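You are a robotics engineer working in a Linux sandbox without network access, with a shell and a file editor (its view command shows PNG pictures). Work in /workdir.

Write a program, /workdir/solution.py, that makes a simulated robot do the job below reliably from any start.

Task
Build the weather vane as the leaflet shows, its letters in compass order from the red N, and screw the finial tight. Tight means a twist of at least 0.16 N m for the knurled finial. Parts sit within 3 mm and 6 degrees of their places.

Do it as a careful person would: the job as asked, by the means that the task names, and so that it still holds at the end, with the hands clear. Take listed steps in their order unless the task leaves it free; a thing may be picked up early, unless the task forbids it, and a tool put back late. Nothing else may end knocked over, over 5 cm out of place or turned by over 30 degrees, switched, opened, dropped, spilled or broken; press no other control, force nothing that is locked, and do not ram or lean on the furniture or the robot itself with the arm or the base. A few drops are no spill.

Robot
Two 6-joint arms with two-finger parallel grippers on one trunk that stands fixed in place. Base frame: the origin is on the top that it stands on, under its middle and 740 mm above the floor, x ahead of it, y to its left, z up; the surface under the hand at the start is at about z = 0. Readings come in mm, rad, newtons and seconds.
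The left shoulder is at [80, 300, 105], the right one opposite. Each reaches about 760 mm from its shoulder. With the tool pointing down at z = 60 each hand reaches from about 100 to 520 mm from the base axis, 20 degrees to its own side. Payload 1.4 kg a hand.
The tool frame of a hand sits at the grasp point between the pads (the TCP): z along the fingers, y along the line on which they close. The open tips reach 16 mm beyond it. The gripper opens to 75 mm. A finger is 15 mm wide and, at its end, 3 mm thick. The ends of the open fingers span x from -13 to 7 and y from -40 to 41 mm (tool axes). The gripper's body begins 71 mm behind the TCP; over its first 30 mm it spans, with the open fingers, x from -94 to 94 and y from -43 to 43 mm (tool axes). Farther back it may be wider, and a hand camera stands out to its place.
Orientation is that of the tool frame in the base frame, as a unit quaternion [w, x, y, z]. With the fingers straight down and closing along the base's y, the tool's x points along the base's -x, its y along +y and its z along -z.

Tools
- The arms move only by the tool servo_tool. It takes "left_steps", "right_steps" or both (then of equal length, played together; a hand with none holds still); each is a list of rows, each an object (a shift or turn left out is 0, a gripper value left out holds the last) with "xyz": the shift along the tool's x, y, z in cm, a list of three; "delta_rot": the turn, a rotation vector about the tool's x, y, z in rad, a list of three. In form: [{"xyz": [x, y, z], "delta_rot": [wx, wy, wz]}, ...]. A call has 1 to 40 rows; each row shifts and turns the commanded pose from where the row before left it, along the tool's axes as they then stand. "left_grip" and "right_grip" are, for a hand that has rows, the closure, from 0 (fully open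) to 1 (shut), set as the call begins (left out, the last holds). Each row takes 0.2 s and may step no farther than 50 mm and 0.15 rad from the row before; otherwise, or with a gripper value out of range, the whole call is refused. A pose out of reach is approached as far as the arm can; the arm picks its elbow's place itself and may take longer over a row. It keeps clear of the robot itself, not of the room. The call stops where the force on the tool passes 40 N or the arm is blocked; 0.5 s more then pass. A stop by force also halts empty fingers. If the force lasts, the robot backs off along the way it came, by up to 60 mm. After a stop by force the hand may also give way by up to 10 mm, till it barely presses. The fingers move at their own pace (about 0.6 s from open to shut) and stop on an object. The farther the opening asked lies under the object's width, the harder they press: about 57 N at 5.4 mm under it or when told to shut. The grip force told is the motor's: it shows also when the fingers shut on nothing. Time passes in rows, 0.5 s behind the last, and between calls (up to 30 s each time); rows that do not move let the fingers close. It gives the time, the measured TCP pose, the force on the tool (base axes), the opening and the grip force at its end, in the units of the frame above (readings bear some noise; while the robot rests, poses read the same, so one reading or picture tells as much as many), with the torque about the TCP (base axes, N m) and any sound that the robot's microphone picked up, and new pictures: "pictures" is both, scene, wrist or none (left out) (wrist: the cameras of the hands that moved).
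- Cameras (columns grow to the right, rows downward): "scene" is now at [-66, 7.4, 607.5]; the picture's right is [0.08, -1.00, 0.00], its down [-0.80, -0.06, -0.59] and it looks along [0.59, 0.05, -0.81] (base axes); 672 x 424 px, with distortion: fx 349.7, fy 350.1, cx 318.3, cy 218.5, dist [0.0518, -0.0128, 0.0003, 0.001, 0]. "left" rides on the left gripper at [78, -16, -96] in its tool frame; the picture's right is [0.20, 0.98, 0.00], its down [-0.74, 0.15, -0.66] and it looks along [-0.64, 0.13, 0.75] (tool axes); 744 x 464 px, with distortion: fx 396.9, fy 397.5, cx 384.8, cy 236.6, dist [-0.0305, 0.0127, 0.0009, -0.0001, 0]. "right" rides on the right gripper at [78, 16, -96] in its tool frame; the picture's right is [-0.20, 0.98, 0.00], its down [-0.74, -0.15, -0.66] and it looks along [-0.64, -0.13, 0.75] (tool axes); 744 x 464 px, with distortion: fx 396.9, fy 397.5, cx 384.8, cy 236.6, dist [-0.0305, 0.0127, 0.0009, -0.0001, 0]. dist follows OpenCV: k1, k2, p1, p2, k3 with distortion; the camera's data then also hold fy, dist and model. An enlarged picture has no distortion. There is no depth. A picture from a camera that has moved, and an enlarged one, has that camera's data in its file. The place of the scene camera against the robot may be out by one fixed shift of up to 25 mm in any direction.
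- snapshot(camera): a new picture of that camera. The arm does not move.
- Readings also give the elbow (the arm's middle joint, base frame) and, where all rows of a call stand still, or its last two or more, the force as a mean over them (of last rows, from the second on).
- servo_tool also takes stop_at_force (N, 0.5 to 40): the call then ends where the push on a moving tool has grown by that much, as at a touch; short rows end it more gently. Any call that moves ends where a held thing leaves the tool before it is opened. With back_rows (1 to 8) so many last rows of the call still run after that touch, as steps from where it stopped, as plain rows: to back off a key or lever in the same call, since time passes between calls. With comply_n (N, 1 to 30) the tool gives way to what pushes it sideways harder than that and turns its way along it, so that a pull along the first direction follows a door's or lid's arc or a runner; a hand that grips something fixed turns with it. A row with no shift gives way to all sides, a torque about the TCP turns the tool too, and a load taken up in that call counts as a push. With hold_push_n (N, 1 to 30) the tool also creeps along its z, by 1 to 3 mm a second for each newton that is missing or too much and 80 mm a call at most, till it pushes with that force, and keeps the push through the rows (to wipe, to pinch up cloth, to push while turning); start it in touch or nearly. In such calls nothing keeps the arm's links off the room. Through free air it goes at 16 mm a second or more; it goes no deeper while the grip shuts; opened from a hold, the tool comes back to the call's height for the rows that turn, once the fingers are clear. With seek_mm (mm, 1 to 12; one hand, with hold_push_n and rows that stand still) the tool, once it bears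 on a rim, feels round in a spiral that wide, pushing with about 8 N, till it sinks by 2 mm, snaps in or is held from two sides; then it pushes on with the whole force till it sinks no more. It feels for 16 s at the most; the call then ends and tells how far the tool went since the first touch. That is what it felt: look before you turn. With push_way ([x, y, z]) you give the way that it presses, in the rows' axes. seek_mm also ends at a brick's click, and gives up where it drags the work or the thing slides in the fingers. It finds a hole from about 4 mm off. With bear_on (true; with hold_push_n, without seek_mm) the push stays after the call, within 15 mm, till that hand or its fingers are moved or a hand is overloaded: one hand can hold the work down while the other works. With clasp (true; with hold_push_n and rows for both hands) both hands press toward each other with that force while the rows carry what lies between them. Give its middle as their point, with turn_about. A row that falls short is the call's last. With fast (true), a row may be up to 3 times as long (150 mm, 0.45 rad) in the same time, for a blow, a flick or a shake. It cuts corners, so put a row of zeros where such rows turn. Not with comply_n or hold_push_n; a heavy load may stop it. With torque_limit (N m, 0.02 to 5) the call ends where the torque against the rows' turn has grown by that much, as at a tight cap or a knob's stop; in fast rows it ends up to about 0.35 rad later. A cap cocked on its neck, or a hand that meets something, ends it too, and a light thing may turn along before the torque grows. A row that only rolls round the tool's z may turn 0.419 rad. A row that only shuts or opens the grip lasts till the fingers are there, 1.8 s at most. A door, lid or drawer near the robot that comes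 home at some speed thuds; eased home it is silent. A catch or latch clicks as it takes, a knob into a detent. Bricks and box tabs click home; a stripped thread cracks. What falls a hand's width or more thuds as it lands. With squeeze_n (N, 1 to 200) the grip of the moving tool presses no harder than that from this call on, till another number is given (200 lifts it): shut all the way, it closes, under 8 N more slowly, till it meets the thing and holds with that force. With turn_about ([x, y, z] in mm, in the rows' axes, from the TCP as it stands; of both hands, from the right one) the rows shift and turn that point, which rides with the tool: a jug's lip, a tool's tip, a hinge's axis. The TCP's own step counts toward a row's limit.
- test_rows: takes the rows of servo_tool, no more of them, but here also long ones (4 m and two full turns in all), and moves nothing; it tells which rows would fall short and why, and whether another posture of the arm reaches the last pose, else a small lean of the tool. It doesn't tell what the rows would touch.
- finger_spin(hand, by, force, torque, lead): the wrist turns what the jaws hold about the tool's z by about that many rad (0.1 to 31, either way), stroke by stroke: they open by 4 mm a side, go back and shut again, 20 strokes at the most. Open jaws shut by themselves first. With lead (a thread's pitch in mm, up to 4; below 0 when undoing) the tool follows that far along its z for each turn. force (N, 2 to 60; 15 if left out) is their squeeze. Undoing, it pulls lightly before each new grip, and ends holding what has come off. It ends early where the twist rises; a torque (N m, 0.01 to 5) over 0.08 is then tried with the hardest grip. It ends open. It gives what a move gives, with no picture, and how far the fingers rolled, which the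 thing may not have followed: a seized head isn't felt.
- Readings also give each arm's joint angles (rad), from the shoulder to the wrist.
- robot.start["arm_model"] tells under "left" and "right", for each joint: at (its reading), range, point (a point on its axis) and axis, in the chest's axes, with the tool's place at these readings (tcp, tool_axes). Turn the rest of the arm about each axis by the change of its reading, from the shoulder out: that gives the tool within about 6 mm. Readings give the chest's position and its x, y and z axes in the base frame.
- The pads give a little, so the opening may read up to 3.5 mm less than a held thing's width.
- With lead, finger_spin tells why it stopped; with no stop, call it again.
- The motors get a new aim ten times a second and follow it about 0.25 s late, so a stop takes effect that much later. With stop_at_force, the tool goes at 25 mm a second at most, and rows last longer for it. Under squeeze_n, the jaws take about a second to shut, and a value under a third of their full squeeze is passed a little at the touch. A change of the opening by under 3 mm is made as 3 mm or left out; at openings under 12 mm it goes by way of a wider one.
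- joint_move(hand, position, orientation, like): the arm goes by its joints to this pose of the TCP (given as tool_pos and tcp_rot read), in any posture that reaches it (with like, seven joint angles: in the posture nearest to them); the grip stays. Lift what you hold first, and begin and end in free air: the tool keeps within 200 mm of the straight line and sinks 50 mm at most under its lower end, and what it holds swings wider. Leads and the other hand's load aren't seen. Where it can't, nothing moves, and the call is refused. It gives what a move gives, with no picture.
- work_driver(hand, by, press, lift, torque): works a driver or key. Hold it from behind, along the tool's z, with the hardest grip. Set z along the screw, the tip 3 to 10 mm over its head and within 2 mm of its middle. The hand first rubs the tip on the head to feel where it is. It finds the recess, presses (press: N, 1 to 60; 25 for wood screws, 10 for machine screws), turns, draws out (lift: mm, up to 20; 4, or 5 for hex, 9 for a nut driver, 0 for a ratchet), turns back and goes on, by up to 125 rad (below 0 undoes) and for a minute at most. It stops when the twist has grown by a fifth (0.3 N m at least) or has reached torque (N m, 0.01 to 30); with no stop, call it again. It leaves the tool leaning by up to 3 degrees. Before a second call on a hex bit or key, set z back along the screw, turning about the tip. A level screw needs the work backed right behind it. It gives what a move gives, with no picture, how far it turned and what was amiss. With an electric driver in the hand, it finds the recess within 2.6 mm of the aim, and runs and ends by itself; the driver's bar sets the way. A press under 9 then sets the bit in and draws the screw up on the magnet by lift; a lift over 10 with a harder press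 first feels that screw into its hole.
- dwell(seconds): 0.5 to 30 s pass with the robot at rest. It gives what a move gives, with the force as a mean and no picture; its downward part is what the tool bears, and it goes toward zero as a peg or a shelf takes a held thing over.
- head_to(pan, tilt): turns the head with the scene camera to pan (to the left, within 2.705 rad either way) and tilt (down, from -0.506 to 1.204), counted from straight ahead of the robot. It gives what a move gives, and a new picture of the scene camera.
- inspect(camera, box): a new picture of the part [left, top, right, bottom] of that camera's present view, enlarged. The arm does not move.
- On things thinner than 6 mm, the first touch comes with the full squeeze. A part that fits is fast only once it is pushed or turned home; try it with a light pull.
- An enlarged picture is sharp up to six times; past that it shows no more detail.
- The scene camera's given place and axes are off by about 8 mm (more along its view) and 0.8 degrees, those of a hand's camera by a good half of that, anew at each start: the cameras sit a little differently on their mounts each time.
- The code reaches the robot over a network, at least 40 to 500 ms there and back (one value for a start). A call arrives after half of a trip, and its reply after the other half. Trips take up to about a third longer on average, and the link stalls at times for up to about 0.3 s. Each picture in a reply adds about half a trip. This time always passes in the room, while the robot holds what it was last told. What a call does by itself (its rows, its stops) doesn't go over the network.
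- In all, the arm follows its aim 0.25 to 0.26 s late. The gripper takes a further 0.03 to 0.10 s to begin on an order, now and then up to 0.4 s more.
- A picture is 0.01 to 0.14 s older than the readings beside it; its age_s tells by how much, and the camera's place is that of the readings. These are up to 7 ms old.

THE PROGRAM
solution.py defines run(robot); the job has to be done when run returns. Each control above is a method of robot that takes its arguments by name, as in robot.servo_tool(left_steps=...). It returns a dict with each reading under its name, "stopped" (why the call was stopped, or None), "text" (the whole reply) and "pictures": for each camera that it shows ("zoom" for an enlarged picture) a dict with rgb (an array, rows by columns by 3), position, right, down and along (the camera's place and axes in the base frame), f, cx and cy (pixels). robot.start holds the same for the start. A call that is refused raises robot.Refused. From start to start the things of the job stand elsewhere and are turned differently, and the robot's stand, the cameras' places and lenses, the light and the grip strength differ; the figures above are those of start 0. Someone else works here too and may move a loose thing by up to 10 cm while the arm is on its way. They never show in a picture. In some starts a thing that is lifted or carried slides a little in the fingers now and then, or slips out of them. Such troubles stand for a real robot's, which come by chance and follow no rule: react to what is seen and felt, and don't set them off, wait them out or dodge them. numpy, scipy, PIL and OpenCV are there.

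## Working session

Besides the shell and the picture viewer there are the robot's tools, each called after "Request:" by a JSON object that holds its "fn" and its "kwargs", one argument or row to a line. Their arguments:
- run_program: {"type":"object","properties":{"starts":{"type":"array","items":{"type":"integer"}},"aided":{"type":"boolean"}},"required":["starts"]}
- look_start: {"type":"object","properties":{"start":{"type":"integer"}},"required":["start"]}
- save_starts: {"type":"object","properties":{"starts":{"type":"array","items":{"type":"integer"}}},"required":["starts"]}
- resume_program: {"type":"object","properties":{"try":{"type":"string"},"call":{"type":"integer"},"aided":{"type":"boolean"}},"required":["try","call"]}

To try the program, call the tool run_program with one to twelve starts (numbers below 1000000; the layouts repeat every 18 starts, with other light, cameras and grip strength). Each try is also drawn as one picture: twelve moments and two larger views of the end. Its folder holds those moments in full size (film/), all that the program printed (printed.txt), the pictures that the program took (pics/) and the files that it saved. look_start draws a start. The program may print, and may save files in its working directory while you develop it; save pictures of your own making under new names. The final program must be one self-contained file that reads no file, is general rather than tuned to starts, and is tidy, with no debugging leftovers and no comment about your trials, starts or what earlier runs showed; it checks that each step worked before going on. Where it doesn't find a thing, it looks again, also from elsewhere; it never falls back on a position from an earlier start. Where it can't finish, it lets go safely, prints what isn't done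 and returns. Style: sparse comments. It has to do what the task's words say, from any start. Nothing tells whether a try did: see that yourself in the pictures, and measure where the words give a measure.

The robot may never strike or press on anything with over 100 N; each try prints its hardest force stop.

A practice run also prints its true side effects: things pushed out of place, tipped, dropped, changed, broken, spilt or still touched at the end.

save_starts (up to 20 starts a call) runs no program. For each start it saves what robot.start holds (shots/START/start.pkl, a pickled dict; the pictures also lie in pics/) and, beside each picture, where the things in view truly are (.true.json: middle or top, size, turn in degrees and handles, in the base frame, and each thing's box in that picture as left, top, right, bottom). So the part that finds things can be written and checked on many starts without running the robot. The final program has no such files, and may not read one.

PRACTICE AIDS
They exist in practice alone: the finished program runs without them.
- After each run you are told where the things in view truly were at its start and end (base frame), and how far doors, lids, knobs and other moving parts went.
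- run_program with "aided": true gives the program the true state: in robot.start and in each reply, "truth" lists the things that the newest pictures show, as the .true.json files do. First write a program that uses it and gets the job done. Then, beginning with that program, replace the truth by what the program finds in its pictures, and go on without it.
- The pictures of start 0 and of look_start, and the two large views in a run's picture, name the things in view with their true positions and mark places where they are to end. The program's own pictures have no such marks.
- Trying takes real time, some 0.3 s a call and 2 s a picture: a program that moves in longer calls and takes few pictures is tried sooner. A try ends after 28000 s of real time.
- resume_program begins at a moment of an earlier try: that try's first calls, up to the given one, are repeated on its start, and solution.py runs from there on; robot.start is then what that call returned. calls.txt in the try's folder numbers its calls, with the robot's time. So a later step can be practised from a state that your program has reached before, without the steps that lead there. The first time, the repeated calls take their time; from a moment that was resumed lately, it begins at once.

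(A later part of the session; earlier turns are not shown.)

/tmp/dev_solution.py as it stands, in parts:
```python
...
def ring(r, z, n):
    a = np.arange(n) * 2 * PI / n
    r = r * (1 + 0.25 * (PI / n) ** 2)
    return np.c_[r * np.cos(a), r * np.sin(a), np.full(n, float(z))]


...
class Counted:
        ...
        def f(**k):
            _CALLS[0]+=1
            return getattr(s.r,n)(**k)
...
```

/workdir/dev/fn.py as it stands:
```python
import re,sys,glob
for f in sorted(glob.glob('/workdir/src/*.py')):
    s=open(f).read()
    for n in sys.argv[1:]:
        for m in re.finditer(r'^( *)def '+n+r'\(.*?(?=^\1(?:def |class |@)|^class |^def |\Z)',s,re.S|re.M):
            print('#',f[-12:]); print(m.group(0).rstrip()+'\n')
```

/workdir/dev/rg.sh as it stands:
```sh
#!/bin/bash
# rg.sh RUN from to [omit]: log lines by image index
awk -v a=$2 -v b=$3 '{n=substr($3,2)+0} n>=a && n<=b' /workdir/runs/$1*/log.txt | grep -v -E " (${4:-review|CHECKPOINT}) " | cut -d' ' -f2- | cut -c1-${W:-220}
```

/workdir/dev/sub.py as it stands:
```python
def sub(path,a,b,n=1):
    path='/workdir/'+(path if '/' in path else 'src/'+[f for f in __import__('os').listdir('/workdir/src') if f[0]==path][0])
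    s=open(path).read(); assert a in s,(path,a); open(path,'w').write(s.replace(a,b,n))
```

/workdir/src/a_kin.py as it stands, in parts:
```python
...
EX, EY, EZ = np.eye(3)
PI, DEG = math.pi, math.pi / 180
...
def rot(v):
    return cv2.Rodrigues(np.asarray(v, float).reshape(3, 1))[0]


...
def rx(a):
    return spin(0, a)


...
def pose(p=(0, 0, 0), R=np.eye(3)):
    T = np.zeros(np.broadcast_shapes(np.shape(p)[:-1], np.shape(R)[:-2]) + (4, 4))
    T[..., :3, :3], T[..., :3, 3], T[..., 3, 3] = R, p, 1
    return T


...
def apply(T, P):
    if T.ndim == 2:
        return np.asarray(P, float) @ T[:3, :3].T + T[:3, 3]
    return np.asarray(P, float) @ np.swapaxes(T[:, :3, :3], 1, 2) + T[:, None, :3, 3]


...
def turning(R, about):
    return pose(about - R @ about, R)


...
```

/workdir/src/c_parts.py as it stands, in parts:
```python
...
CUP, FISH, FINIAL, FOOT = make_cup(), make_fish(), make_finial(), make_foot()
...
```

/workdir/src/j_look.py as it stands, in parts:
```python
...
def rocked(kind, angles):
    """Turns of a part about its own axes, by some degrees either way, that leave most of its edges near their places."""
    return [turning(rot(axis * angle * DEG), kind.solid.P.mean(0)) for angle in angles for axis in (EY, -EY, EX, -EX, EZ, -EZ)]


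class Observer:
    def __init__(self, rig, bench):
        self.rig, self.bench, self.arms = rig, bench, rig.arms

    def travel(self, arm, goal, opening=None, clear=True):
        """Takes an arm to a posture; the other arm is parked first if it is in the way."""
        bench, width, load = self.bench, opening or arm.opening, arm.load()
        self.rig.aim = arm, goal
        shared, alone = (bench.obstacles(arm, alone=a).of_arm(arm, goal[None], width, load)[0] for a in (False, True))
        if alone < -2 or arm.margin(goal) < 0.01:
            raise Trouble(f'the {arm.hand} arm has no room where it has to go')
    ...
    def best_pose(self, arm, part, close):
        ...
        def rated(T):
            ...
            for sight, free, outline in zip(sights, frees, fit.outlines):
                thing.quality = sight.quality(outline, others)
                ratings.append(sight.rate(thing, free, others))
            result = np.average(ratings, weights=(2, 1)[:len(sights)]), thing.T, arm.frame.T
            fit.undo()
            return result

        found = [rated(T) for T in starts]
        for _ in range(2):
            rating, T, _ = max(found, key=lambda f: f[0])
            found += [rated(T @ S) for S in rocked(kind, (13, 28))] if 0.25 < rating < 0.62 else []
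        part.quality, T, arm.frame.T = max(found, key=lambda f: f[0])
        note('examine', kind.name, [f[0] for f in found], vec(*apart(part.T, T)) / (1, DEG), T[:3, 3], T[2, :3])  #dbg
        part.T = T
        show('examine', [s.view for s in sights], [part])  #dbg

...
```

```bash
cd /workdir && W=230 dev/rg.sh 048_start89 470 533 'review|CHECKPOINT|move|locate|turn|plant|back|post' | cut -c1-200 | head -90; sed -n 63,70p src/c_parts.py; W=250 dev/rg.sh 048_start89 0 16 'move' | cut -c1-250 | tail -40
```

```text
c1155 i470 measure ((wind c (0.29/265 0.61/247))) ([-0.37 0.02 0.87 0.86] [-0.61 -0.75 0.06 0.79])
c1155 i471 measure ((wind c (0.30/265 0.61/249))) ([-0.39 0.15 0.92 0.97] [-0.05 -0.55 -0.07 1.22])
c1155 i472 pick miss [-0.96 -1.39 1]
c1157 i472 width 40.8 [1.18 0.3 1.29]
c1160 i472 measure ((wind c (0.23/260 0.68/192))) ([-0.25 0.19 -0.38 0.42] [-0.81 -0.61 0.15 0.78])
c1160 i473 measure ((wind c (0.17/251 0.46/122))) ([-0.34 0.18 -0.1 0.27] [-2.38 0.01 -2.94 2.66])
c1160 i474 measure ((wind c (0.19/262 0.44/186))) ([-0.17 0.31 -0.61 0.66] [-4.05 0.18 -0.66 2.74])
c1160 i475 measure ((wind c (0.13/254 0.36/185))) ([1 -0.48 1.11 0.63] [2.1 0.69 0.97 4.44])
c1160 i476 measure ((wind c (0.16/256 0.23/207))) ([-0.28 0.26 -0.32 0.42] [-0.46 -0.19 0.91 1.82])
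c1160 i477 measure ((wind c (0.11/249 0.26/228))) ([0.97 -0.71 0.69 0.38] [-0.81 -0.98 -0.67 4.43])
c1160 i478 measure ((wind c (0.15/215 0.31/187))) ([-0.32 0.26 -0.26 0.45] [-1.66 0.13 -3.03 3.47])
c1160 i479 measure ((wind c (0.11/246 0.20/219))) ([-0.3 0.3 -0.23 0.47] [-2.16 -0.25 1.02 5.65])
c1160 i480 measure ((wind c (0.17/119 0.30/196))) ([-0.47 0.28 -0.15 0.96] [1.27 -1.46 -9.54 14.8])
c1162 i481 DELIVER peg 1.13 0 0
c1172 i483 measure ((wind c (0.36/234 0.58/200 0.41/216)) (three- (0.92/264 0.88/184 0.91/207)) (foot (0.86/229 0.88/139 0.90/75)) (long s (0.96/40 0.80/54 0.96/33))) ([0.77 0.02 -0.72 0.61] [0.54 -0.
c1172 i484 measure ((wind c (0.36/234 0.56/195 0.41/216)) (three- (0.93/264 0.88/184 0.90/210)) (foot (0.86/229 0.88/139 0.88/75)) (long s (0.96/40 0.79/54 0.94/32))) ([0.79 0 -0.75 0.63] [1.91 -1.45 
c1172 i485 measure ((wind c (0.36/234 0.56/195 0.42/216)) (three- (0.93/264 0.88/184 0.90/210)) (foot (0.86/229 0.88/139 0.88/75)) (long s (0.96/40 0.79/54 0.94/32))) ([0.78 0.01 -0.75 0.62] [1.84 -1.
c1172 i486 measure ((wind c (0.36/237 0.54/197 0.45/232)) (three- (0.92/266 0.85/187 0.89/211)) (foot (0.86/219 0.88/142 0.88/75)) (long s (0.96/40 0.79/54 0.94/32))) ([0.77 0.02 -0.74 0.61] [2.03 -1.
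c1172 i487 measure ((wind c (0.31/229 0.63/198 0.43/220)) (three- (0.93/260 0.88/184 0.90/210)) (foot (0.86/229 0.88/145 0.88/75)) (long s (0.96/40 0.79/55 0.94/32))) ([0.79 -0.01 -0.74 0.63] [1.84 -1
c1172 i488 measure ((wind c (0.35/232 0.70/203 0.40/236)) (three- (0.92/263 0.85/164 0.89/211)) (foot (0.86/227 0.89/148 0.90/75)) (long s (0.96/40 0.79/54 0.95/32))) ([0.79 -0.01 -0.75 0.63] [2.01 -1
c1172 i489 measure ((wind c (0.35/232 0.61/197 0.46/210)) (three- (0.93/265 0.88/186 0.90/210)) (foot (0.86/229 0.87/136 0.88/75)) (long s (0.96/40 0.79/54 0.94/32))) ([0.79 0 -0.75 0.62] [1.88 -1.49 
c1172 i490 measure ((wind c (0.34/232 0.71/203 0.40/236)) (three- (0.92/263 0.85/164 0.89/211)) (foot (0.86/229 0.89/148 0.91/75)) (long s (0.96/40 0.79/54 0.95/32))) ([0.79 -0 -0.75 0.62] [2.04 -1.48
c1172 i491 measure ((wind c (0.32/232 0.60/203 0.48/207)) (three- (0.93/268 0.88/187 0.90/210)) (foot (0.86/227 0.87/133 0.87/75)) (long s (0.96/40 0.79/55 0.95/32))) ([0.8 -0.01 -0.75 0.63] [1.82 -1.
c1172 i492 measure ((wind c (0.34/230 0.60/191)) (three- (0.93/258 0.88/184)) (foot (0.86/229 0.90/145)) (long s (0.96/40 0.79/55))) ([0.82 -0 -0.81 0.65] [-0.25 -0.09 -0.04 0.82] [0.39 -0.04 0 0] [-0
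c1172 i493 measure ((wind c (0.35/229 0.64/197 0.44/224)) (three- (0.93/258 0.87/184 0.90/210)) (foot (0.87/229 0.88/145 0.87/75)) (long s (0.96/40 0.79/55 0.96/32))) ([-0.03 -0 0.08 0.04] [-0.6 0.5 0
c1172 i494 measure ((wind c (0.35/229 0.64/197 0.44/224)) (three- (0.93/258 0.87/184 0.90/210)) (foot (0.87/229 0.88/145 0.87/75)) (long s (0.96/40 0.79/55 0.96/32))) ([-0.03 -0 0.08 0.04] [-0.6 0.5 0
c1172 i495 off [1.1 1.05 10.6] [-0.04 -0.26 -0.43]
c1176 i495 measure ((wind c (0.38/238 0.62/197 0.40/237)) (three- (0.93/272 0.84/142 0.85/213)) (foot (0.87/237 0.92/87 0.98/60)) (long s (0.97/40 0.83/57 0.97/36))) ([0.43 -0.57 0.14 0.19] [0.13 -0.1
c1176 i496 measure ((wind c (0.37/235 0.58/193 0.39/241)) (three- (0.93/272 0.84/142 0.86/213)) (foot (0.87/237 0.93/89 1.00/58)) (long s (0.97/40 0.83/57 0.97/36))) ([0.44 -0.57 0.11 0.19] [0.27 -0.3
c1176 i497 measure ((wind c (0.36/230 0.59/198 0.40/244)) (three- (0.93/272 0.84/142 0.93/211)) (foot (0.87/237 0.93/89 1.00/58)) (long s (0.97/40 0.81/57 0.97/36))) ([0.44 -0.57 0.12 0.19] [0.16 -0.2
c1176 i498 measure ((wind c (0.39/238 0.57/191)) (three- (0.93/270 0.85/142)) (foot (0.86/237 0.93/89)) (long s (0.97/40 0.81/57))) ([0.51 -0.58 -0.01 0.16] [-0.35 -0.12 0.12 0.84] [-0.04 0.01 0 0] [0
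c1176 i499 measure ((wind c (0.38/238 0.61/194 0.41/239)) (three- (0.93/272 0.84/142 0.88/210)) (foot (0.87/237 0.93/89 0.99/58)) (long s (0.97/40 0.81/57 0.98/36))) ([-0.09 0.03 0.16 0.09] [-0.19 0.2
c1176 i500 measure ((wind c (0.38/238 0.61/194 0.41/239)) (three- (0.93/272 0.84/142 0.88/210)) (foot (0.87/237 0.93/89 0.99/58)) (long s (0.97/40 0.81/57 0.98/36))) ([-0.09 0.03 0.16 0.09] [-0.19 0.2
c1176 i501 off [1.95 0.02 5.05] [0.04 0.14 0.21]
c1180 i501 measure ((wind c (0.35/238 0.66/195 0.40/218)) (three- (0.92/267 0.85/155 0.87/210)) (foot (0.91/223 0.86/92 0.92/62)) (long s (0.97/40 0.85/56 0.93/34))) ([0.51 -0.59 -0.14 0.21] [0.06 0.4
c1180 i502 measure ((wind c (0.35/230 0.64/197 0.39/224)) (three- (0.92/267 0.84/154 0.87/210)) (foot (0.91/223 0.87/94 0.89/62)) (long s (0.97/40 0.85/57 0.97/34))) ([0.54 -0.62 -0.17 0.21] [0.08 0.3
c1180 i503 measure ((wind c (0.35/229 0.64/197 0.39/224)) (three- (0.92/267 0.84/154 0.86/210)) (foot (0.91/223 0.87/94 0.89/62)) (long s (0.97/40 0.86/56 0.97/34))) ([0.54 -0.61 -0.17 0.21] [0.1 0.36
c1180 i504 measure ((wind c (0.35/238 0.64/193)) (three- (0.92/267 0.83/155)) (foot (0.90/223 0.87/93)) (long s (0.97/40 0.79/57))) ([0.61 -0.58 -0.37 0.28] [-0.37 -0.1 0.09 0.74] [-0.02 -0.06 0 0] [0
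c1180 i505 measure ((wind c (0.36/238 0.62/191 0.40/217)) (three- (0.92/267 0.84/162 0.86/210)) (foot (0.91/223 0.86/92 0.93/60)) (long s (0.97/40 0.86/57 0.98/34))) ([-0.12 0.02 0.26 0.15] [-0.16 0.4
c1180 i506 measure ((wind c (0.36/238 0.62/191 0.40/217)) (three- (0.92/267 0.84/162 0.86/210)) (foot (0.91/223 0.86/92 0.93/60)) (long s (0.97/40 0.86/57 0.98/34))) ([-0.12 0.02 0.26 0.15] [-0.16 0.4
c1180 i507 off [-0.83 0.58 7.13] [-0.2 1.48 -0.25]
c1184 i507 measure ((wind c (0.35/231 0.59/192 0.41/221)) (three- (0.92/266 0.88/145 0.88/210)) (foot (0.86/222 0.93/93 0.89/58)) (long s (0.97/40 0.88/55 0.97/36))) ([0.16 0.06 -0.5 0.23] [-0.33 -0.6
c1184 i508 measure ((wind c (0.36/231 0.58/194 0.41/223)) (three- (0.92/266 0.87/145 0.86/214)) (foot (0.87/222 0.93/93 0.89/58)) (long s (0.97/40 0.88/55 0.98/36))) ([0.17 0.06 -0.52 0.23] [-0.5 -0.6
c1184 i509 measure ((wind c (0.37/229 0.61/197 0.41/229)) (three- (0.92/267 0.86/141 0.92/209)) (foot (0.86/222 0.91/95 0.89/58)) (long s (0.97/40 0.88/55 0.97/36))) ([0.16 0.05 -0.51 0.25] [-0.41 -0.
c1184 i510 measure ((wind c (0.33/229 0.61/196)) (three- (0.92/266 0.89/146)) (foot (0.85/222 0.93/93)) (long s (0.97/40 0.87/55))) ([0.2 0.05 -0.58 0.24] [-0.37 -0.13 0.13 0.74] [-0.07 0.04 0 0] [0.3
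c1184 i511 measure ((wind c (0.35/231 0.62/196 0.41/220)) (three- (0.92/266 0.87/146 0.85/210)) (foot (0.86/222 0.93/93 0.89/58)) (long s (0.97/40 0.88/55 0.98/36))) ([-0.05 0.01 0.1 0.05] [-0.46 0.23
c1184 i512 measure ((wind c (0.35/231 0.62/196 0.41/220)) (three- (0.92/266 0.87/146 0.85/210)) (foot (0.86/222 0.93/93 0.89/58)) (long s (0.97/40 0.88/55 0.98/36))) ([-0.05 0.01 0.1 0.05] [-0.46 0.23
c1184 i513 off [-1.03 -0.05 4.41] [-0.37 0.11 0.06]
c1188 i513 measure ((wind c (0.34/232 0.61/191 0.40/232)) (three- (0.92/267 0.89/138 0.88/214)) (foot (0.86/220 0.96/89 0.84/58)) (long s (0.99/40 0.86/56 0.98/39))) ([-0.31 0.39 0.45 0.21] [0.22 0.33
c1188 i514 measure ((wind c (0.36/227 0.60/196 0.40/239)) (three- (0.91/274 0.89/137 0.89/210)) (foot (0.86/220 0.96/91 0.84/58)) (long s (0.99/40 0.86/56 0.97/39))) ([-0.3 0.39 0.45 0.2] [0.26 0.27 0
c1188 i515 measure ((wind c (0.35/227 0.59/196 0.40/239)) (three- (0.91/274 0.89/137 0.89/210)) (foot (0.86/220 0.95/87 0.84/58)) (long s (0.99/40 0.86/56 0.98/39))) ([-0.31 0.39 0.46 0.2] [0.26 0.29 
c1188 i516 measure ((wind c (0.34/228 0.59/197)) (three- (0.92/269 0.86/138)) (foot (0.87/218 0.94/91)) (long s (0.97/40 0.84/56))) ([-0.2 0.43 0.24 0.24] [-0.35 -0.13 -0.11 0.82] [0.03 -0.05 0 0] [0.
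c1188 i517 measure ((wind c (0.32/227 0.59/189 0.38/236)) (three- (0.93/270 0.90/138 0.92/211)) (foot (0.86/220 0.93/90 0.86/58)) (long s (0.97/40 0.85/56 0.99/38))) ([-0.26 -0.02 0.5 0.1] [-0.89 0.37
c1188 i518 measure ((wind c (0.32/227 0.59/189 0.38/236)) (three- (0.93/270 0.90/138 0.92/211)) (foot (0.86/220 0.93/90 0.86/58)) (long s (0.97/40 0.85/56 0.99/38))) ([-0.26 -0.02 0.5 0.1] [-0.89 0.37
c1188 i519 off [0.56 -0.24 4.46] [0.36 0.42 0.09]
c1192 i519 measure ((wind c (0.38/204 0.64/179 0.43/227)) (three- (0.92/269 0.90/93 0.86/194)) (foot (0.84/235 0.92/105 0.88/48)) (long s (0.98/40 0.83/59 0.97/70))) ([0.24 -0.07 -0.36 0.23] [0.03 -0.
c1192 i520 measure ((wind c (0.38/204 0.64/179 0.43/227)) (three- (0.92/269 0.90/93 0.86/194)) (foot (0.84/235 0.94/105 0.88/48)) (long s (0.98/40 0.83/59 0.97/70))) ([0.25 -0.07 -0.38 0.23] [0.08 -0.
c1192 i521 measure ((wind c (0.38/204 0.64/179 0.43/227)) (three- (0.92/269 0.90/93 0.86/194)) (foot (0.84/235 0.94/105 0.88/48)) (long s (0.98/40 0.83/59 0.97/70))) ([0.25 -0.07 -0.38 0.23] [0.08 -0.
c1192 i522 measure ((wind c (0.41/203 0.61/180)) (three- (0.90/259 0.94/93)) (foot (0.84/235 0.96/104)) (long s (0.97/40 0.83/59))) ([0.38 -0.05 -0.63 0.26] [-0.29 -0.23 0.02 1.15] [-0.12 0.02 0 0] [0
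c1192 i523 measure ((wind c (0.40/204 0.61/180 0.44/226)) (three- (0.90/259 0.93/93 0.93/185)) (foot (0.85/235 0.92/104 0.84/48)) (long s (0.98/40 0.83/59 0.96/71))) ([-0.17 -0.03 0.34 0.07] [-0.78 0.
c1192 i524 measure ((wind c (0.40/204 0.61/180 0.44/226)) (three- (0.90/259 0.93/93 0.93/185)) (foot (0.85/235 0.92/104 0.84/48)) (long s (0.98/40 0.83/59 0.96/71))) ([-0.17 -0.03 0.34 0.07] [-0.78 0.
c1192 i525 off [0.45 -0.66 -9.01] [0.37 0.07 0.51]
c1196 i525 measure ((wind c (0.48/203 0.65/181 0.52/225)) (three- (0.92/276 0.85/94 0.91/185)) (foot (0.91/236 0.96/115 0.87/38)) (long s (0.96/41 0.86/62 0.97/79))) ([-0.47 -0.08 0.43 0.07] [-0.32 0.
c1196 i526 measure ((wind c (0.48/203 0.64/183 0.52/225)) (three- (0.92/276 0.81/94 0.89/176)) (foot (0.92/236 0.96/115 0.87/38)) (long s (0.96/41 0.86/62 0.97/79))) ([-0.48 -0.07 0.44 0.07] [-0.45 0.
c1196 i527 measure ((wind c (0.48/203 0.64/183 0.52/225)) (three- (0.92/276 0.81/94 0.89/176)) (foot (0.92/236 0.96/115 0.87/38)) (long s (0.96/41 0.86/62 0.97/79))) ([-0.48 -0.07 0.44 0.07] [-0.45 0.
c1196 i528 measure ((wind c (0.47/203 0.63/182)) (three- (0.93/274 0.83/94)) (foot (0.91/236 0.96/113)) (long s (0.96/41 0.86/62))) ([-0.33 -0.05 0.15 0.09] [-0.19 -0.23 0.03 1.11] [-0.18 0.07 0 0] [0
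c1196 i529 measure ((wind c (0.47/203 0.64/183 0.52/225)) (three- (0.93/273 0.84/94 0.91/181)) (foot (0.92/236 0.96/115 0.88/38)) (long s (0.96/41 0.86/62 0.97/79))) ([-0.19 -0.01 0.36 0.07] [-1 0.52 
c1196 i530 measure ((wind c (0.47/203 0.64/183 0.52/225)) (three- (0.93/273 0.84/94 0.91/181)) (foot (0.92/236 0.96/115 0.88/38)) (long s (0.96/41 0.86/62 0.97/79))) ([-0.19 -0.01 0.36 0.07] [-1 0.52 
c1196 i531 off [0.68 -0.99 -17.6] [0.74 0.13 0.59]
c1201 i531 measure ((wind c (0.06/213 0.12/267 0.18/238)) (three- (0.88/266 0.87/148 0.93/158)) (foot (0.91/248 0.84/103 1.00/28))) ([-0.27 0.33 -0.02 0.28] [0.16 0.85 0.07 0.46] [0.55 0.45 -0.17 6.89
c1201 i532 seated wind cup 0.12 [0.12 -0.7 -0.17] [5.21 3.24 -3.14]
c1201 i532 TROUBLE the wind cup is not seen on the vane
def make_cup():
    pieces, balls = pegged(12.3)
    bowl = pose((56.8, 3, 7), rx(PI / 2))
    pieces += [rod(6.1, 36.3, 7, 3), lathe([(21 * math.cos(a), 21 * math.sin(a)) for a in np.linspace(0, 1.5, 9)], 32, bowl)]
    balls += [beads((9, 0, 7), (36, 0, 7), 3), [(56.8, -6, 7, 12)],
              np.c_[apply(bowl, ring(16.5, 4, 14)), np.full(14, 5)], np.c_[apply(bowl, ring(11, 11, 8)), np.full(8, 5.5)]]
    return Kind('wind cup', 'steel', pieces, balls, [(apply(bowl, ring(19.9, 0, 40)), EY)])

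c33 i1 locate left 0.62 8 7 [2.92 4.26]
c36 i2 locate left 0.71 9 9 [3.38 1.16]
c39 i3 locate left 0.73 6 6 [6.98 1.5]
c39 i4 rack (0.81 0.64)
c44 i4 locate right 0.69 12 10 [7.61 1.71]
c46 i5 CHECKPOINT 46
c49 i5 locate right 0.68 11 7 [6.74 0.46]
c49 i6 examine wind cup (0.77 0.42 0.43 0.46 0.77 0.77 0.76 0.77 0.77 0.51 0.77 0.77 0.77) [0.58 0.94] [511 -211.3 7.57] [0.18 0.98 0.01]
c49 i7 CHECKPOINT 49
c52 i7 locate right 0.65 9 7 [2.34 0.57]
c52 i8 examine wind cup (0.76 0.75 0.76 0.32 0.76 0.75 0.76 0.75 0.77 0.54 0.75 0.76 0.76) [0.18 0.68] [487.7 -383.8 7.25] [0.19 0.98 0]
c52 i9 CHECKPOINT 52
c55 i9 locate right 0.78 3 3 [1.12 0.4]
c55 i10 examine fish pointer (0.83 0.72 0.67 0.56 0.83 0.36 0.44 0.82 0.82 0.33 0.84 0.84 0.83) [0.76 0.83] [622.3 -240.9 8.81] [-0.09 -0.96 0.27]
c56 i11 eye 0 
c56 i12 CHECKPOINT 56
c59 i12 locate right 0.7 10 7 [2.04 0.9]
c59 i13 examine finial (0.76 0.77 0.74 0.74 0.28 0.29 0.28 0.77 0.32 0.28 0.75 0.74 0.76) [0.39 1.38] [418.1 -9.63 14.2] [1 0.01 -0]
c59 i14 CHECKPOINT 59
c62 i14 locate right 0.67 10 7 [1.73 0.49]
c62 i15 examine wind cup (0.22 0.34 0.27 0.04 0.13 0.08 0 0.23 0.19 0.18 0.23 0.22 0.22 0.29 0.31 0.3 0.3 0.25 0.45 0.44 0.41 0.25 0.22 -0.01 0.23 0.44 0.43 0.46 0.31 0.27 0.45 0.45 0.39 0.22 0.23 0.25 0.02) [102.5 128.3] [239.8 -163.4 15.8] [0.02 1 
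c62 i16 CHECKPOINT 62
c62 i16 PLAN long sleeve right slide 7.39 18 0 0
c62 i16 post left 6 2.98
c65 i16 locate left 0.88 1 1 [3.9 2.33]
```

```bash
cd /workdir && grep -n "rocked(" src/*.py; python3 dev/fn.py find_part pick find_held measure_held refit grasp_state in_hand; grep -n "def " src/k_work.py src/l_build.py | cut -c1-120
```

```text
src/j_look.py:30:def rocked(kind, angles):
src/j_look.py:244:            found += [rated(T @ S) for S in rocked(kind, (13, 28))] if 0.25 < rating < 0.62 else []
src/k_work.py:35:            tries += [(part.T @ S, 9.0, tries[0][2]) for S in rocked(part.kind, [12])]
# rc/k_work.py
    def find_part(self, arm, part, context=None):
        """Measures a hand against a part that it is about to take; a context comes with a hand that has only just arrived."""
        bench, new = self.bench, context is not None
        hub = [t for t in part.chain() if t.kind in WAYS and t.parent]
        if hub and new:
            views = self.find_hub(hub[0], [arm])
        else:
            P = np.vstack([t.balls()[:, :3] for t in [part] + hub] + [apply(arm.frame.T, [(0, 0, 10)])])
            views = self.views_of([arm], P, 22 if new else 11)
        bodies, loose = bench.mounted(part, True) if part.parent else ([part], {part: STANDING if part.T[2, 2] > 0.9999 else LYING})
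        tries = [(part.T, search, {**loose, arm.frame: NEW_POSE if search > 3 else NEAR_POSE}) for search in (3.0, 9.0, 20.0)[new:]]
        if new and loose[part] is LYING:
            tries += [(part.T @ S, 9.0, tries[0][2]) for S in rocked(part.kind, [12])]
        fit = self.best_fit([arm], views, bodies, tries, 0.72 if new else 0.6, context or ())
        doubts = [fit.seen(part, *hub, view=view) > 70 and fit.support(part, *hub, view=view) < least for view, least in zip(views, (0.3, 0.44))]
        if fit.support(part, *hub) < 0.42 or any(doubts):
            fit.undo()
            part.checked = bool(hub)
            raise Trouble(f'the {part.kind.name} is not where it was')
        arm.learn()
        bench.reseat()

# rc/k_work.py
    def pick(self, plan):
        arm, part = plan.arm, plan.part
        self.approach(plan)
        off = (inv(part.world() @ plan.symmetry @ plan.grasp) @ arm.frame.T)[:3, 3]
        arm.grip(0, SQUEEZE)
        note('width', arm.opening, off)  #dbg
        part.checked = False
        if arm.shut_past(plan.width) or arm.opening > plan.width + 3:
            arm.grip(plan.width + 2 * PLAY)
            raise Trouble(f'the fingers missed the {part.kind.name}')
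        lifted = shifted(arm.frame.T, LIFT * EZ)
        rack, seat = self.bench.socket_of(part)
        arm.take(part, inv(plan.grasp @ pose(off * (1, 0, 1))), plan.width)
        if rack:
            self.draw(arm, rack, seat)
        arm.follow(arm.line(lifted), 45)
        self.find_in_hand([arm])
        if rack:
            self.bench.plant(rack)

src/k_work.py:11:def swung(part, degrees):
src/k_work.py:17:    def find_hub(self, hub, arms):
src/k_work.py:23:    def find_part(self, arm, part, context=None):
src/k_work.py:45:    def approach(self, plan, play=PLAY):
src/k_work.py:49:        def tool(back):
src/k_work.py:69:    def pick(self, plan):
src/k_work.py:89:    def draw(self, arm, rack, seat):
src/k_work.py:110:    def best_fit(self, arms, views, bodies, tries, enough, context=()):
src/k_work.py:127:    def find_in_hand(self, arms):
src/k_work.py:141:    def watch_post(self, plan, arm):
src/k_work.py:163:    def post_watcher(self, plan):
src/k_work.py:181:    def site_bodies(self, site, views=None):
src/k_work.py:188:    def gauge(self, plan, arms, search=3.0, new=False):
src/k_work.py:223:    def engage(self, plan, arms):
src/k_work.py:227:        def tool(height):
src/k_work.py:258:    def let_go(self, arm, host, T):
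src/k_work.py:264:    def back_off(self, arm):
src/k_work.py:275:    def lower(self, plan, arms, height):
src/k_work.py:305:    def start_thread(self, plan, arms):
src/k_work.py:317:    def place(self, plan):
src/k_work.py:333:    def check_seat(self, part, arms):
src/k_work.py:350:    def lay(self, plan):
src/k_work.py:371:    def shove(self, plan):
src/k_work.py:380:    def twist(self, arm, turn, sink=0.0, speed=90.0):
src/k_work.py:386:    def sweep(self, hub, plan):
src/k_work.py:407:    def gauge_finial(self, finial, arms):
src/k_work.py:428:    def screw(self, finial):
src/k_work.py:440:        def arc(end, down=0.0):
src/k_work.py:471:    def stroke(self, arm, arc, turn, down, squeeze, twist):
src/l_build.py:9:    def __init__(self, rig, bench):
src/l_build.py:13:    def due(self):
src/l_build.py:23:    def sites(self, kind, host):
src/l_build.py:38:    def overhang(self, kind):
src/l_build.py:43:    def onward_cost(self, part, without=(), early=False):
src/l_build.py:50:    def next_cost(self, part):
src/l_build.py:53:    def risk(self, part):
src/l_build.py:57:    def clearing(self, kinds):
src/l_build.py:69:    def choose(self, parts, host):
src/l_build.py:91:    def turn_first(self, best, options, hub):
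src/l_build.py:102:    def choose_sweep(self, hub, turn):
src/l_build.py:107:    def begin(self):
src/l_build.py:120:    def deliver(self, arm, host, kinds, wish=None):
src/l_build.py:148:    def advance(self):
src/l_build.py:188:    def finish(self):
src/l_build.py:202:    def get_clear(self, arm):
src/l_build.py:216:    def recover(self):
src/l_build.py:223:    def build(self):
src/l_build.py:252:    def give_up(self):
src/l_build.py:262:def run(robot):
```

```bash
cd /workdir && sed -n 1,22p src/k_work.py; sed -n 108,140p src/k_work.py; sed -n 186,350p src/k_work.py | grep -v '#dbg'
```

```text
# ---------------------------------------------------------------- taking and fitting one part

IN_HAND, STANDING, LYING = (1.5, 0.6, 1.5, 2, 3, 2), (2, 2, 0.6, 0.5, 0.5, 4), (2.5, 2.5, 1.5, 4, 4, 4)
LIGHT_GRIP, FIRM_GRIP, TWISTS, PITCH = 15.0, 36.0, (0.25, 0.29, 0.32, 0.32), 1.25
SQUEEZE, DRAW = 30.0, 28.0
WAYS_OUT = (BACK, 0, 0), (BACK, 0, 12), (BACK / 2, 0, 0), (24, 16, 0), (24, -16, 0), (BACK / 2, 0, 25), (0, 0, 30)


def swung(part, degrees):
    """The pose of a held part after a turn between the finger tips."""
    return turning(rot(degrees * DEG), vec(-2, 0, 10)) @ part.T


class Worker(Observer):
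    def find_hub(self, hub, arms):
        """Finds how a hub is turned, which may be any way; gives the views."""
        views = self.views_of(arms, apply(hub.world(), np.vstack([ring(100, z, 8) for z in (0, 65)])), 12)
        self.bench.find_turn(hub, views, PI if self.bench.on(hub) else hub.kind.period / 2)
        return views

        raise Trouble(f'the {part.kind.name} sticks in its rack')

    def best_fit(self, arms, views, bodies, tries, enough, context=()):
        """Fits bodies till each view agrees well enough; a try is a pose of the first, a search and what may move."""
        part, start, found = bodies[0], bodies[0].T, []
        for part.T, search, loose in tries:
            fit = self.measure(arms, views, bodies, loose, search, context)
            least = min([o.support() for o in fit.outlines if o.body in bodies and o.weight.sum() > max(20, 0.15 * fit.seen(o.body))], default=0)
            worth = fit.support() + fit.support(part) + least + 0.6 * fit.contrast(*bodies) - 0.02 * min(len(found), 3)
            found.append((worth, fit, {frame: frame.T for frame in fit.before}))
            fit.before[part] = start
            fit.undo()
            if least > enough:
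                break
        _, fit, poses = max(found, key=lambda f: f[0])
        for frame, T in poses.items():
            frame.T = T
        return fit

    def find_in_hand(self, arms):
        """Measures how a part sits in the fingers, also if it has slid or swung in them."""
        arm, part = arms[0], arms[0].held
        views = self.views_of(arms, part.balls()[:, :3], 22)
        swings = [EY * a for a in (0, 12, -12, 25, -25, 40, -40, 60, -60)]
        swings += [part.T[:3, 0] * a for a in (15, -15, 35, -35, 60, -60) if arm.width < 7]
        fit = self.best_fit(arms, views, [part], [(swung(part, swing), 10.0, {part: (3, 1, 3, 4, 6, 4)}) for swing in swings], 0.58)
        if fit.support(part) < 0.42:
            fit.undo()
            raise Trouble(f'the {part.kind.name} is not seen in the fingers')
        arm.learn()
        for watcher in arms[1:]:
            watcher.update()

        return bodies + [t for t in self.bench.on(self.bench.foot)[-3:] if t.kind in ROUND], loose

    def gauge(self, plan, arms, search=3.0, new=False):
        """Measures a held part against its site: how far its leading end is from the seat, and how it is turned."""
        part, site = plan.part, plan.site
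        tip = vec(0, 0, -PEG * (site.way == 'peg'))
        if new:
            self.bench.plant(self.bench.foot)
        views = self.views_of(arms, apply(part.world(), tip) + np.vstack([ring(20, z, 4) for z in (-30, 45)]), 8 + search)
        bodies, loose = self.site_bodies(site, new and views)
        loose[part] = IN_HAND
        wide = {**loose, **{arm.frame: NEW_POSE if new or arm is arms[0] else NEAR_POSE for arm in arms}}
        tries = [(part.T, search, {**loose, arms[0].frame: NEW_POSE if new else NEAR_POSE}), (part.T, 8.0, wide), (part.T, 16.0, wide)]
        tries += [(swung(part, 5 * axis), 10.0, wide) for axis in (EY, -EY, EX, -EX, EZ, -EZ) if new]
        fit = self.best_fit(arms, views, [part] + bodies, tries, 0.68)
        if len(arms) > 1 and fit.seen(part, view=views[2]) > 30 and fit.support(part, view=views[2]) + fit.contrast(part, view=views[2]) < 0.85:
            fit.undo()
            self.best_fit(arms[:1], views[:2], [part] + bodies, tries[:1], 0.68)
            Fit(views[2:], [part] + bodies + arms[0].fingers, 50, WIDE_REACHES, 150, loose={arms[1].frame: 2 * vec(*NEW_POSE)})
            fit = self.best_fit(arms, views, [part] + bodies, [(part.T, search, wide) for search in (5.0, 10.0)], 0.68)
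        if fit.support(part) < 0.42 or fit.support(site.host) < 0.35:
            fit.undo()
            self.bench.plant(self.bench.foot)
            self.find_in_hand(arms)
            fit = self.measure(arms, views, [part] + bodies, wide, 12.0)
            if fit.support(site.host) < 0.3:
                fit.undo()
                raise Trouble(f'the {site.host.kind.name} is not where it was')
        if not all(watcher.plausible() for watcher in arms[1:]):
            fit.undo()
            return self.gauge(plan, arms[:1], search, new)
        for arm in arms:
            arm.learn()
        off = inv(site.goal()) @ part.world()
        return apply(off, tip) - tip, rotvec(off[:3, :3])

    def engage(self, plan, arms):
        """Lines a held part up over its site and lowers it till it is seen to have entered."""
        arm, part, site = plan.arm, plan.part, plan.site

        def tool(height):
            T = site.goal(height) @ inv(part.T)
            if reach_cost(arm, [T[None]], 0.01)[0] == np.inf:
                raise Trouble(f'the {part.kind.name} sits badly in the fingers')
            return T

        self.arrive(arm, tool(site.entry + HOVER), EZ)
        depth, enough = (4.5, 2.0) if site.way == 'screw' else (7.0, 3.0)
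        for attempt in range(4):
            arm.come(tool(site.entry + 13), -12 * EZ)
            for each in arms if attempt else []:
                self.locate(each)
            self.gauge(plan, arms, 9.0, True)
            for k in range(7):
                arm.come(tool(site.entry + 4.5), -15 * EZ)
                at, turn = self.gauge(plan, arms)
                slack = 1 + 0.12 * k
                if norm(at[:2]) < 0.8 * slack and norm(turn[:2]) < 1.2 * DEG * slack and (site.way != 'peg' or abs(turn[2]) < 2.5 * DEG * slack):
                    break
            if norm(at[:2]) > 2.5:
                continue
            arm.go_on(shifted(arm.frame.T, (site.entry - depth - at[2]) * EZ))
            for shake in (1.1, 1.3, None):
                at, turn = self.gauge(plan, arms, 6.0)
                if at[2] < site.entry - enough and norm(at[:2]) < 2.0:
                    return at[2]
                if not shake or norm(at[:2]) > 3.0:
                    break
                arm.shake_to(tool(site.entry - depth), shake)
        raise Trouble(f'the {part.kind.name} does not go in')

    def let_go(self, arm, host, T):
        part, width = arm.held, arm.width
        part.T, part.parent, arm.held = T, host, None
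        arm.grip(width + 2 * PLAY)
        self.back_off(arm)

    def back_off(self, arm):
        """Draws a hand out along its fingers, or aslant or upward where that is freer."""
        T, obstacles, options = arm.frame.T, self.bench.obstacles(arm), []
        for k, (back, aside, up) in enumerate(WAYS_OUT):
            Q = arm.line(shifted(T @ pose((aside, 0, -back)), up * EZ))
            gap = obstacles.of_arm(arm, np.vstack([arm.q, Q]), arm.opening).clip(None, 6)
            dip = max(0.0, min(gap[0], 0.5) - gap.min())
            options.append((gap[1:].mean() - 3 * dip - 0.4 * k - 50 * (arm.margin(Q).min() < 0), Q))
        arm.follow(max(options, key=lambda option: option[0])[1], 70)

    def lower(self, plan, arms, height):
        """Takes a part that has entered down in growing steps, and rocks it on where it binds."""
        arm, part, site = plan.arm, plan.part, plan.site
        step, stalls, aim, nudge = 9.0, 0, heading(site.goal()[:3, 0]), np.zeros(3)
        while height > plan.height + 1:
            goal = max(plan.height - 1.2, height - step)
            if site.way == 'slide':
                site.seat = pose(site.seat[:3, 3], rz(heading(part.world()[:3, 0]) - heading(site.host.world()[:3, 0])))
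            T = site.goal(goal) @ inv(part.T)
            if site.way == 'peg':
                T = turning(rz(aim - heading(site.goal()[:3, 0])), self.bench.foot.T[:3, 3]) @ T
            if step < 9:
                arm.shake_to(shifted(T, nudge), 1.2)
            else:
                arm.follow(arm.line(T), 40)
            before = height
            *beside, height = self.gauge(plan, arms, 5.0)[0]
            if norm(beside) > 7:
                raise Trouble(f'the {part.kind.name} went down beside its place')
            if height < goal + 3.5:
                height, step = min(height, goal + 1.2), min(50, 2.2 * step)
            elif stalls < 4:
                step, stalls = 6.0, stalls + (height > before - 3)
                nudge = -min(stalls, 3) * (site.way == 'slide') * unit(site.goal()[:3, :2] @ beside)
            elif height > 4:
                raise Trouble(f'the {part.kind.name} binds on its way down')
            else:
                return

    def start_thread(self, plan, arms):
        """Gives the finial its first turn, and takes that back unless it is then seen to be on the mast; gives its height."""
        self.twist(plan.arm, FIRST_STROKE, 1.5)
        try:
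            *beside, height = self.gauge(plan, arms, 6.0, True)[0]
            if norm(beside) > 3.5 or height > plan.site.entry - 1.2:
                raise Trouble('the finial has not taken the thread')
        except Trouble:
            self.twist(plan.arm, -FIRST_STROKE, -4.0)
            raise
        return height

    def place(self, plan):
        arm, part, site = plan.arm, plan.part, plan.site
        arms = self.post_watcher(plan)
        if len(arms) == 1:
            self.arrive(arm, site.goal(site.entry + HOVER) @ inv(part.T), EZ)
            arms = self.post_watcher(plan)
        height = self.engage(plan, arms)
        if site.way == 'screw':
            seat = pose(self.start_thread(plan, arms) * EZ) @ site.seat
        else:
            self.lower(plan, arms, height)
            seat = site.seat @ SAG if site.way == 'peg' else site.seat
        self.let_go(arm, site.host, seat)
        part.checked = False
        self.check_seat(part, arms)

    def check_seat(self, part, arms):
        """Measures a part that was let go of on the vane; one that isn't there is forgotten."""
        views = self.views_of(arms, part.balls()[:, :3], 20)
        if part.kind in (HUB3, HUB4, FISH):
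            self.bench.find_turn(part, views, PI if part.kind is FISH else part.kind.period / 2)
        elif part.parent.kind in WAYS:
            self.bench.find_turn(part.parent, views, 0.7)
        bodies, loose = self.bench.mounted(part)
        loose[part] = (0.4, 0.4, 6, 2, 2, 4)
        fit = self.measure(arms, views, bodies, loose, 7.0)
        if fit.support(part) < 0.4:
            raise Trouble(f'the {part.kind.name} is not seen on the vane')
        part.checked = True
        self.bench.reseat()

    def lay(self, plan):
```

```bash
cd /workdir && cp -r src bak/src15 && cat dev/res.sh && python3 - <<'E'
exec(open('/workdir/dev/sub.py').read())
sub('j', '''

class Observer:''', '''

def spun(kind):
    """Turns of a cup about its bowl's axis, which leave the bowl's edges as they are."""
    return [turning(rot(EY * angle), BOWL[:3, 3]) for angle in np.arange(15, 360, 15) * DEG if kind is CUP]


class Observer:''')
sub('j', '''        for _ in range(2):
            rating, T, _ = max(found, key=lambda f: f[0])
            found += [rated(T @ S) for S in rocked(kind, (13, 28))] if 0.25 < rating < 0.62 else []
''', '''        for turns in (rocked(kind, (13, 28)), spun(kind), rocked(kind, (13, 28))):
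            rating, T, _ = max(found, key=lambda f: f[0])
            found += [rated(T @ S) for S in turns if 0.25 < rating < 0.62]
''')
sub('c', '''    bowl = pose((56.8, 3, 7), rx(PI / 2))
''', '')
sub('c', '''32, bowl)]''', '''32, BOWL)]''')
sub('c', '''np.c_[apply(bowl, ring(16.5, 4, 14)), np.full(14, 5)], np.c_[apply(bowl, ring(11, 11, 8))''', '''np.c_[apply(BOWL, ring(16.5, 4, 14)), np.full(14, 5)], np.c_[apply(BOWL, ring(11, 11, 8))''')
sub('c', '''[(apply(bowl, ring(19.9, 0, 40)), EY)]''', '''[(apply(BOWL, ring(19.9, 0, 40)), EY)]''')
E
sed -n 1,16p src/c_parts.py; grep -n "^def turning" -A3 src/a_kin.py; sed -n 146,187p src/l_build.py
```

```text
#!/bin/bash
# res.sh RUN CALL [extra python]: builds a solution that resumes from a checkpoint
d=$(ls -d /workdir/runs/$1*)
cat > /tmp/resume.py <<EOT
import traceback
$3
def run(robot):
    w,_=restore(Counted(robot),'$d/ck$2.pkl'); rig=w.rig
    try: ${4:-w.build()}
    except Exception: note('CRASH',traceback.format_exc())
    note('END',[t.kind.name[:4] for t in w.bench.things if isinstance(t.parent,Thing)],rig.reply['time_s'])
EOT
cd /workdir; ./build.sh /tmp/resume.py; python -c "import solution" && basename $d


# ---------------------------------------------------------------- the parts (mm; origin on the bore or peg, at the seat)

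MAST_TOP, COLLAR, BORE = 252.0, 30.0, 4.4
HUB_HEIGHT, SOCKET_R, PEG = 22.0, 21.3, 18.0
RACK_SEATS = [vec(-20, y, 32) for y in (-96, -32, 32, 96)]


def drum(r, z0, z1, bevel=0.6, n=40):
    return lathe([(r - bevel, z0), (r, z0 + bevel), (r, z1 - bevel), (r - bevel, z1)], n)


def square(centre, width):
    return np.array([(-1, -1, 0), (1, -1, 0), (1, 1, 0), (-1, 1, 0)]) * width / 2 + centre

90:def turning(R, about):
91-    return pose(about - R @ about, R)
92-
93-
            self.place(plan)

    def advance(self):
        """Makes the next move; gives False when there is none left."""
        bench = self.bench
        host, kinds = self.due()
        for arm in self.arms.values():
            if arm.held:
                self.deliver(arm, host, kinds if arm.fumbles < 2 else [])
                return True
        if not kinds:
            return self.finish()
        for part in bench.on(None):
            if part.kind in PARTS and not part.checked:
                self.examine(part)
                return True
        parts = [t for t in bench.on(None) if t.kind in kinds]
        if bench.missing(PARTS) and not (parts and self.searched):
            self.searched = True
            self.look_around()
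            if not any(t.kind in kinds for t in bench.on(None)):
                raise Trouble(f'the {kinds[0].name} is not found')
            return True
        plan = host is not bench.foot and self.clearing(kinds) or self.choose(parts, host)
        if plan.cost == np.inf:
            for part in parts:
                part.checked, part.quality = False, part.quality - 0.2
            raise Trouble(f'no hand gets at the {parts[0].kind.name}')
        note('PLAN', plan.part.kind.name, plan.arm.hand, *((plan.site.way, plan.cost, plan.width, plan.height, plan.turn / DEG) if plan.shove is None else ('SHOVE', plan.cost, plan.shove, plan.rest[:3, 3])))  #dbg
        if plan.shove is not None:
            plan.part.shoves += 1
            self.shove(plan)
        elif plan.turn:
            self.sweep(host, plan.sweep)
        else:
            plan.part.clearings += plan.part.kind not in kinds
            if plan.site.way != 'lay':
                self.post_watcher(plan)
            self.pick(plan)
            self.deliver(plan.arm, host, kinds, plan)
        return True
```

```bash
cd /workdir && python3 - <<'E'
import re,glob,numpy as np
rows=[]
for f in sorted(glob.glob('runs/0[34]*/log.txt')):
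    L=open(f).read().split('\n'); last=None; w=None; cur=[]
    for l in L:
        m=re.search(r' width ([\d.]+)',l)
        if m: w=float(m.group(1)); cur=[]
        m=re.search(r'measure \(\(wind c \(([^)]*)\)\) \(three',l)
        if m:
            v=[tuple(map(float,x.split('/'))) for x in m.group(1).split()]
            last=sum(a*b for a,b in v)/max(1,sum(b for a,b in v))
        if ' off [' in l and last is not None: cur.append(last); last=None
        m=re.search(r'seated wind cup ([\d.]+)',l)
        if m and cur: rows.append((f[5:17],w,min(cur),np.mean(cur),float(m.group(1)))); cur=[]
print(len(rows))
for r in sorted(rows,key=lambda r:r[2])[:14]: print(r[0],r[1],'%.2f %.2f %.2f'%r[2:])
print('bowl')
for r in sorted([r for r in rows if r[1]>30],key=lambda r:r[2])[:14]: print(r[0],r[1],'%.2f %.2f %.2f'%r[2:])
print(len([r for r in rows if r[1]>30]))
E
```

```text
152
048_start89/ 40.8 0.42 0.47 0.12
045_start88/ 40.8 0.44 0.66 0.92
048_start105 40.6 0.47 0.76 0.78
034_start70/ 37.8 0.53 0.83 0.90
037_start60/ 4.8 0.65 0.82 0.88
045_start87/ 38.0 0.66 0.79 0.82
034_start65/ 4.6 0.67 0.82 0.83
038_start58/ 37.8 0.71 0.76 0.86
048_start105 38.1 0.72 0.80 0.77
045_start84/ 4.8 0.74 0.79 0.89
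033_start50/ 4.7 0.74 0.79 0.86
048_start121 40.6 0.74 0.78 0.87
034_start55/ 38.0 0.74 0.78 0.86
044_start76/ 38.2 0.76 0.78 0.77
bowl
048_start89/ 40.8 0.42 0.47 0.12
045_start88/ 40.8 0.44 0.66 0.92
048_start105 40.6 0.47 0.76 0.78
034_start70/ 37.8 0.53 0.83 0.90
045_start87/ 38.0 0.66 0.79 0.82
038_start58/ 37.8 0.71 0.76 0.86
048_start105 38.1 0.72 0.80 0.77
048_start121 40.6 0.74 0.78 0.87
034_start55/ 38.0 0.74 0.78 0.86
044_start76/ 38.2 0.76 0.78 0.77
034_start69/ 40.7 0.76 0.82 0.79
045_start87/ 40.9 0.77 0.80 0.81
037_start40/ 40.8 0.77 0.78 0.85
039_start85/ 40.7 0.78 0.80 0.88
67
```

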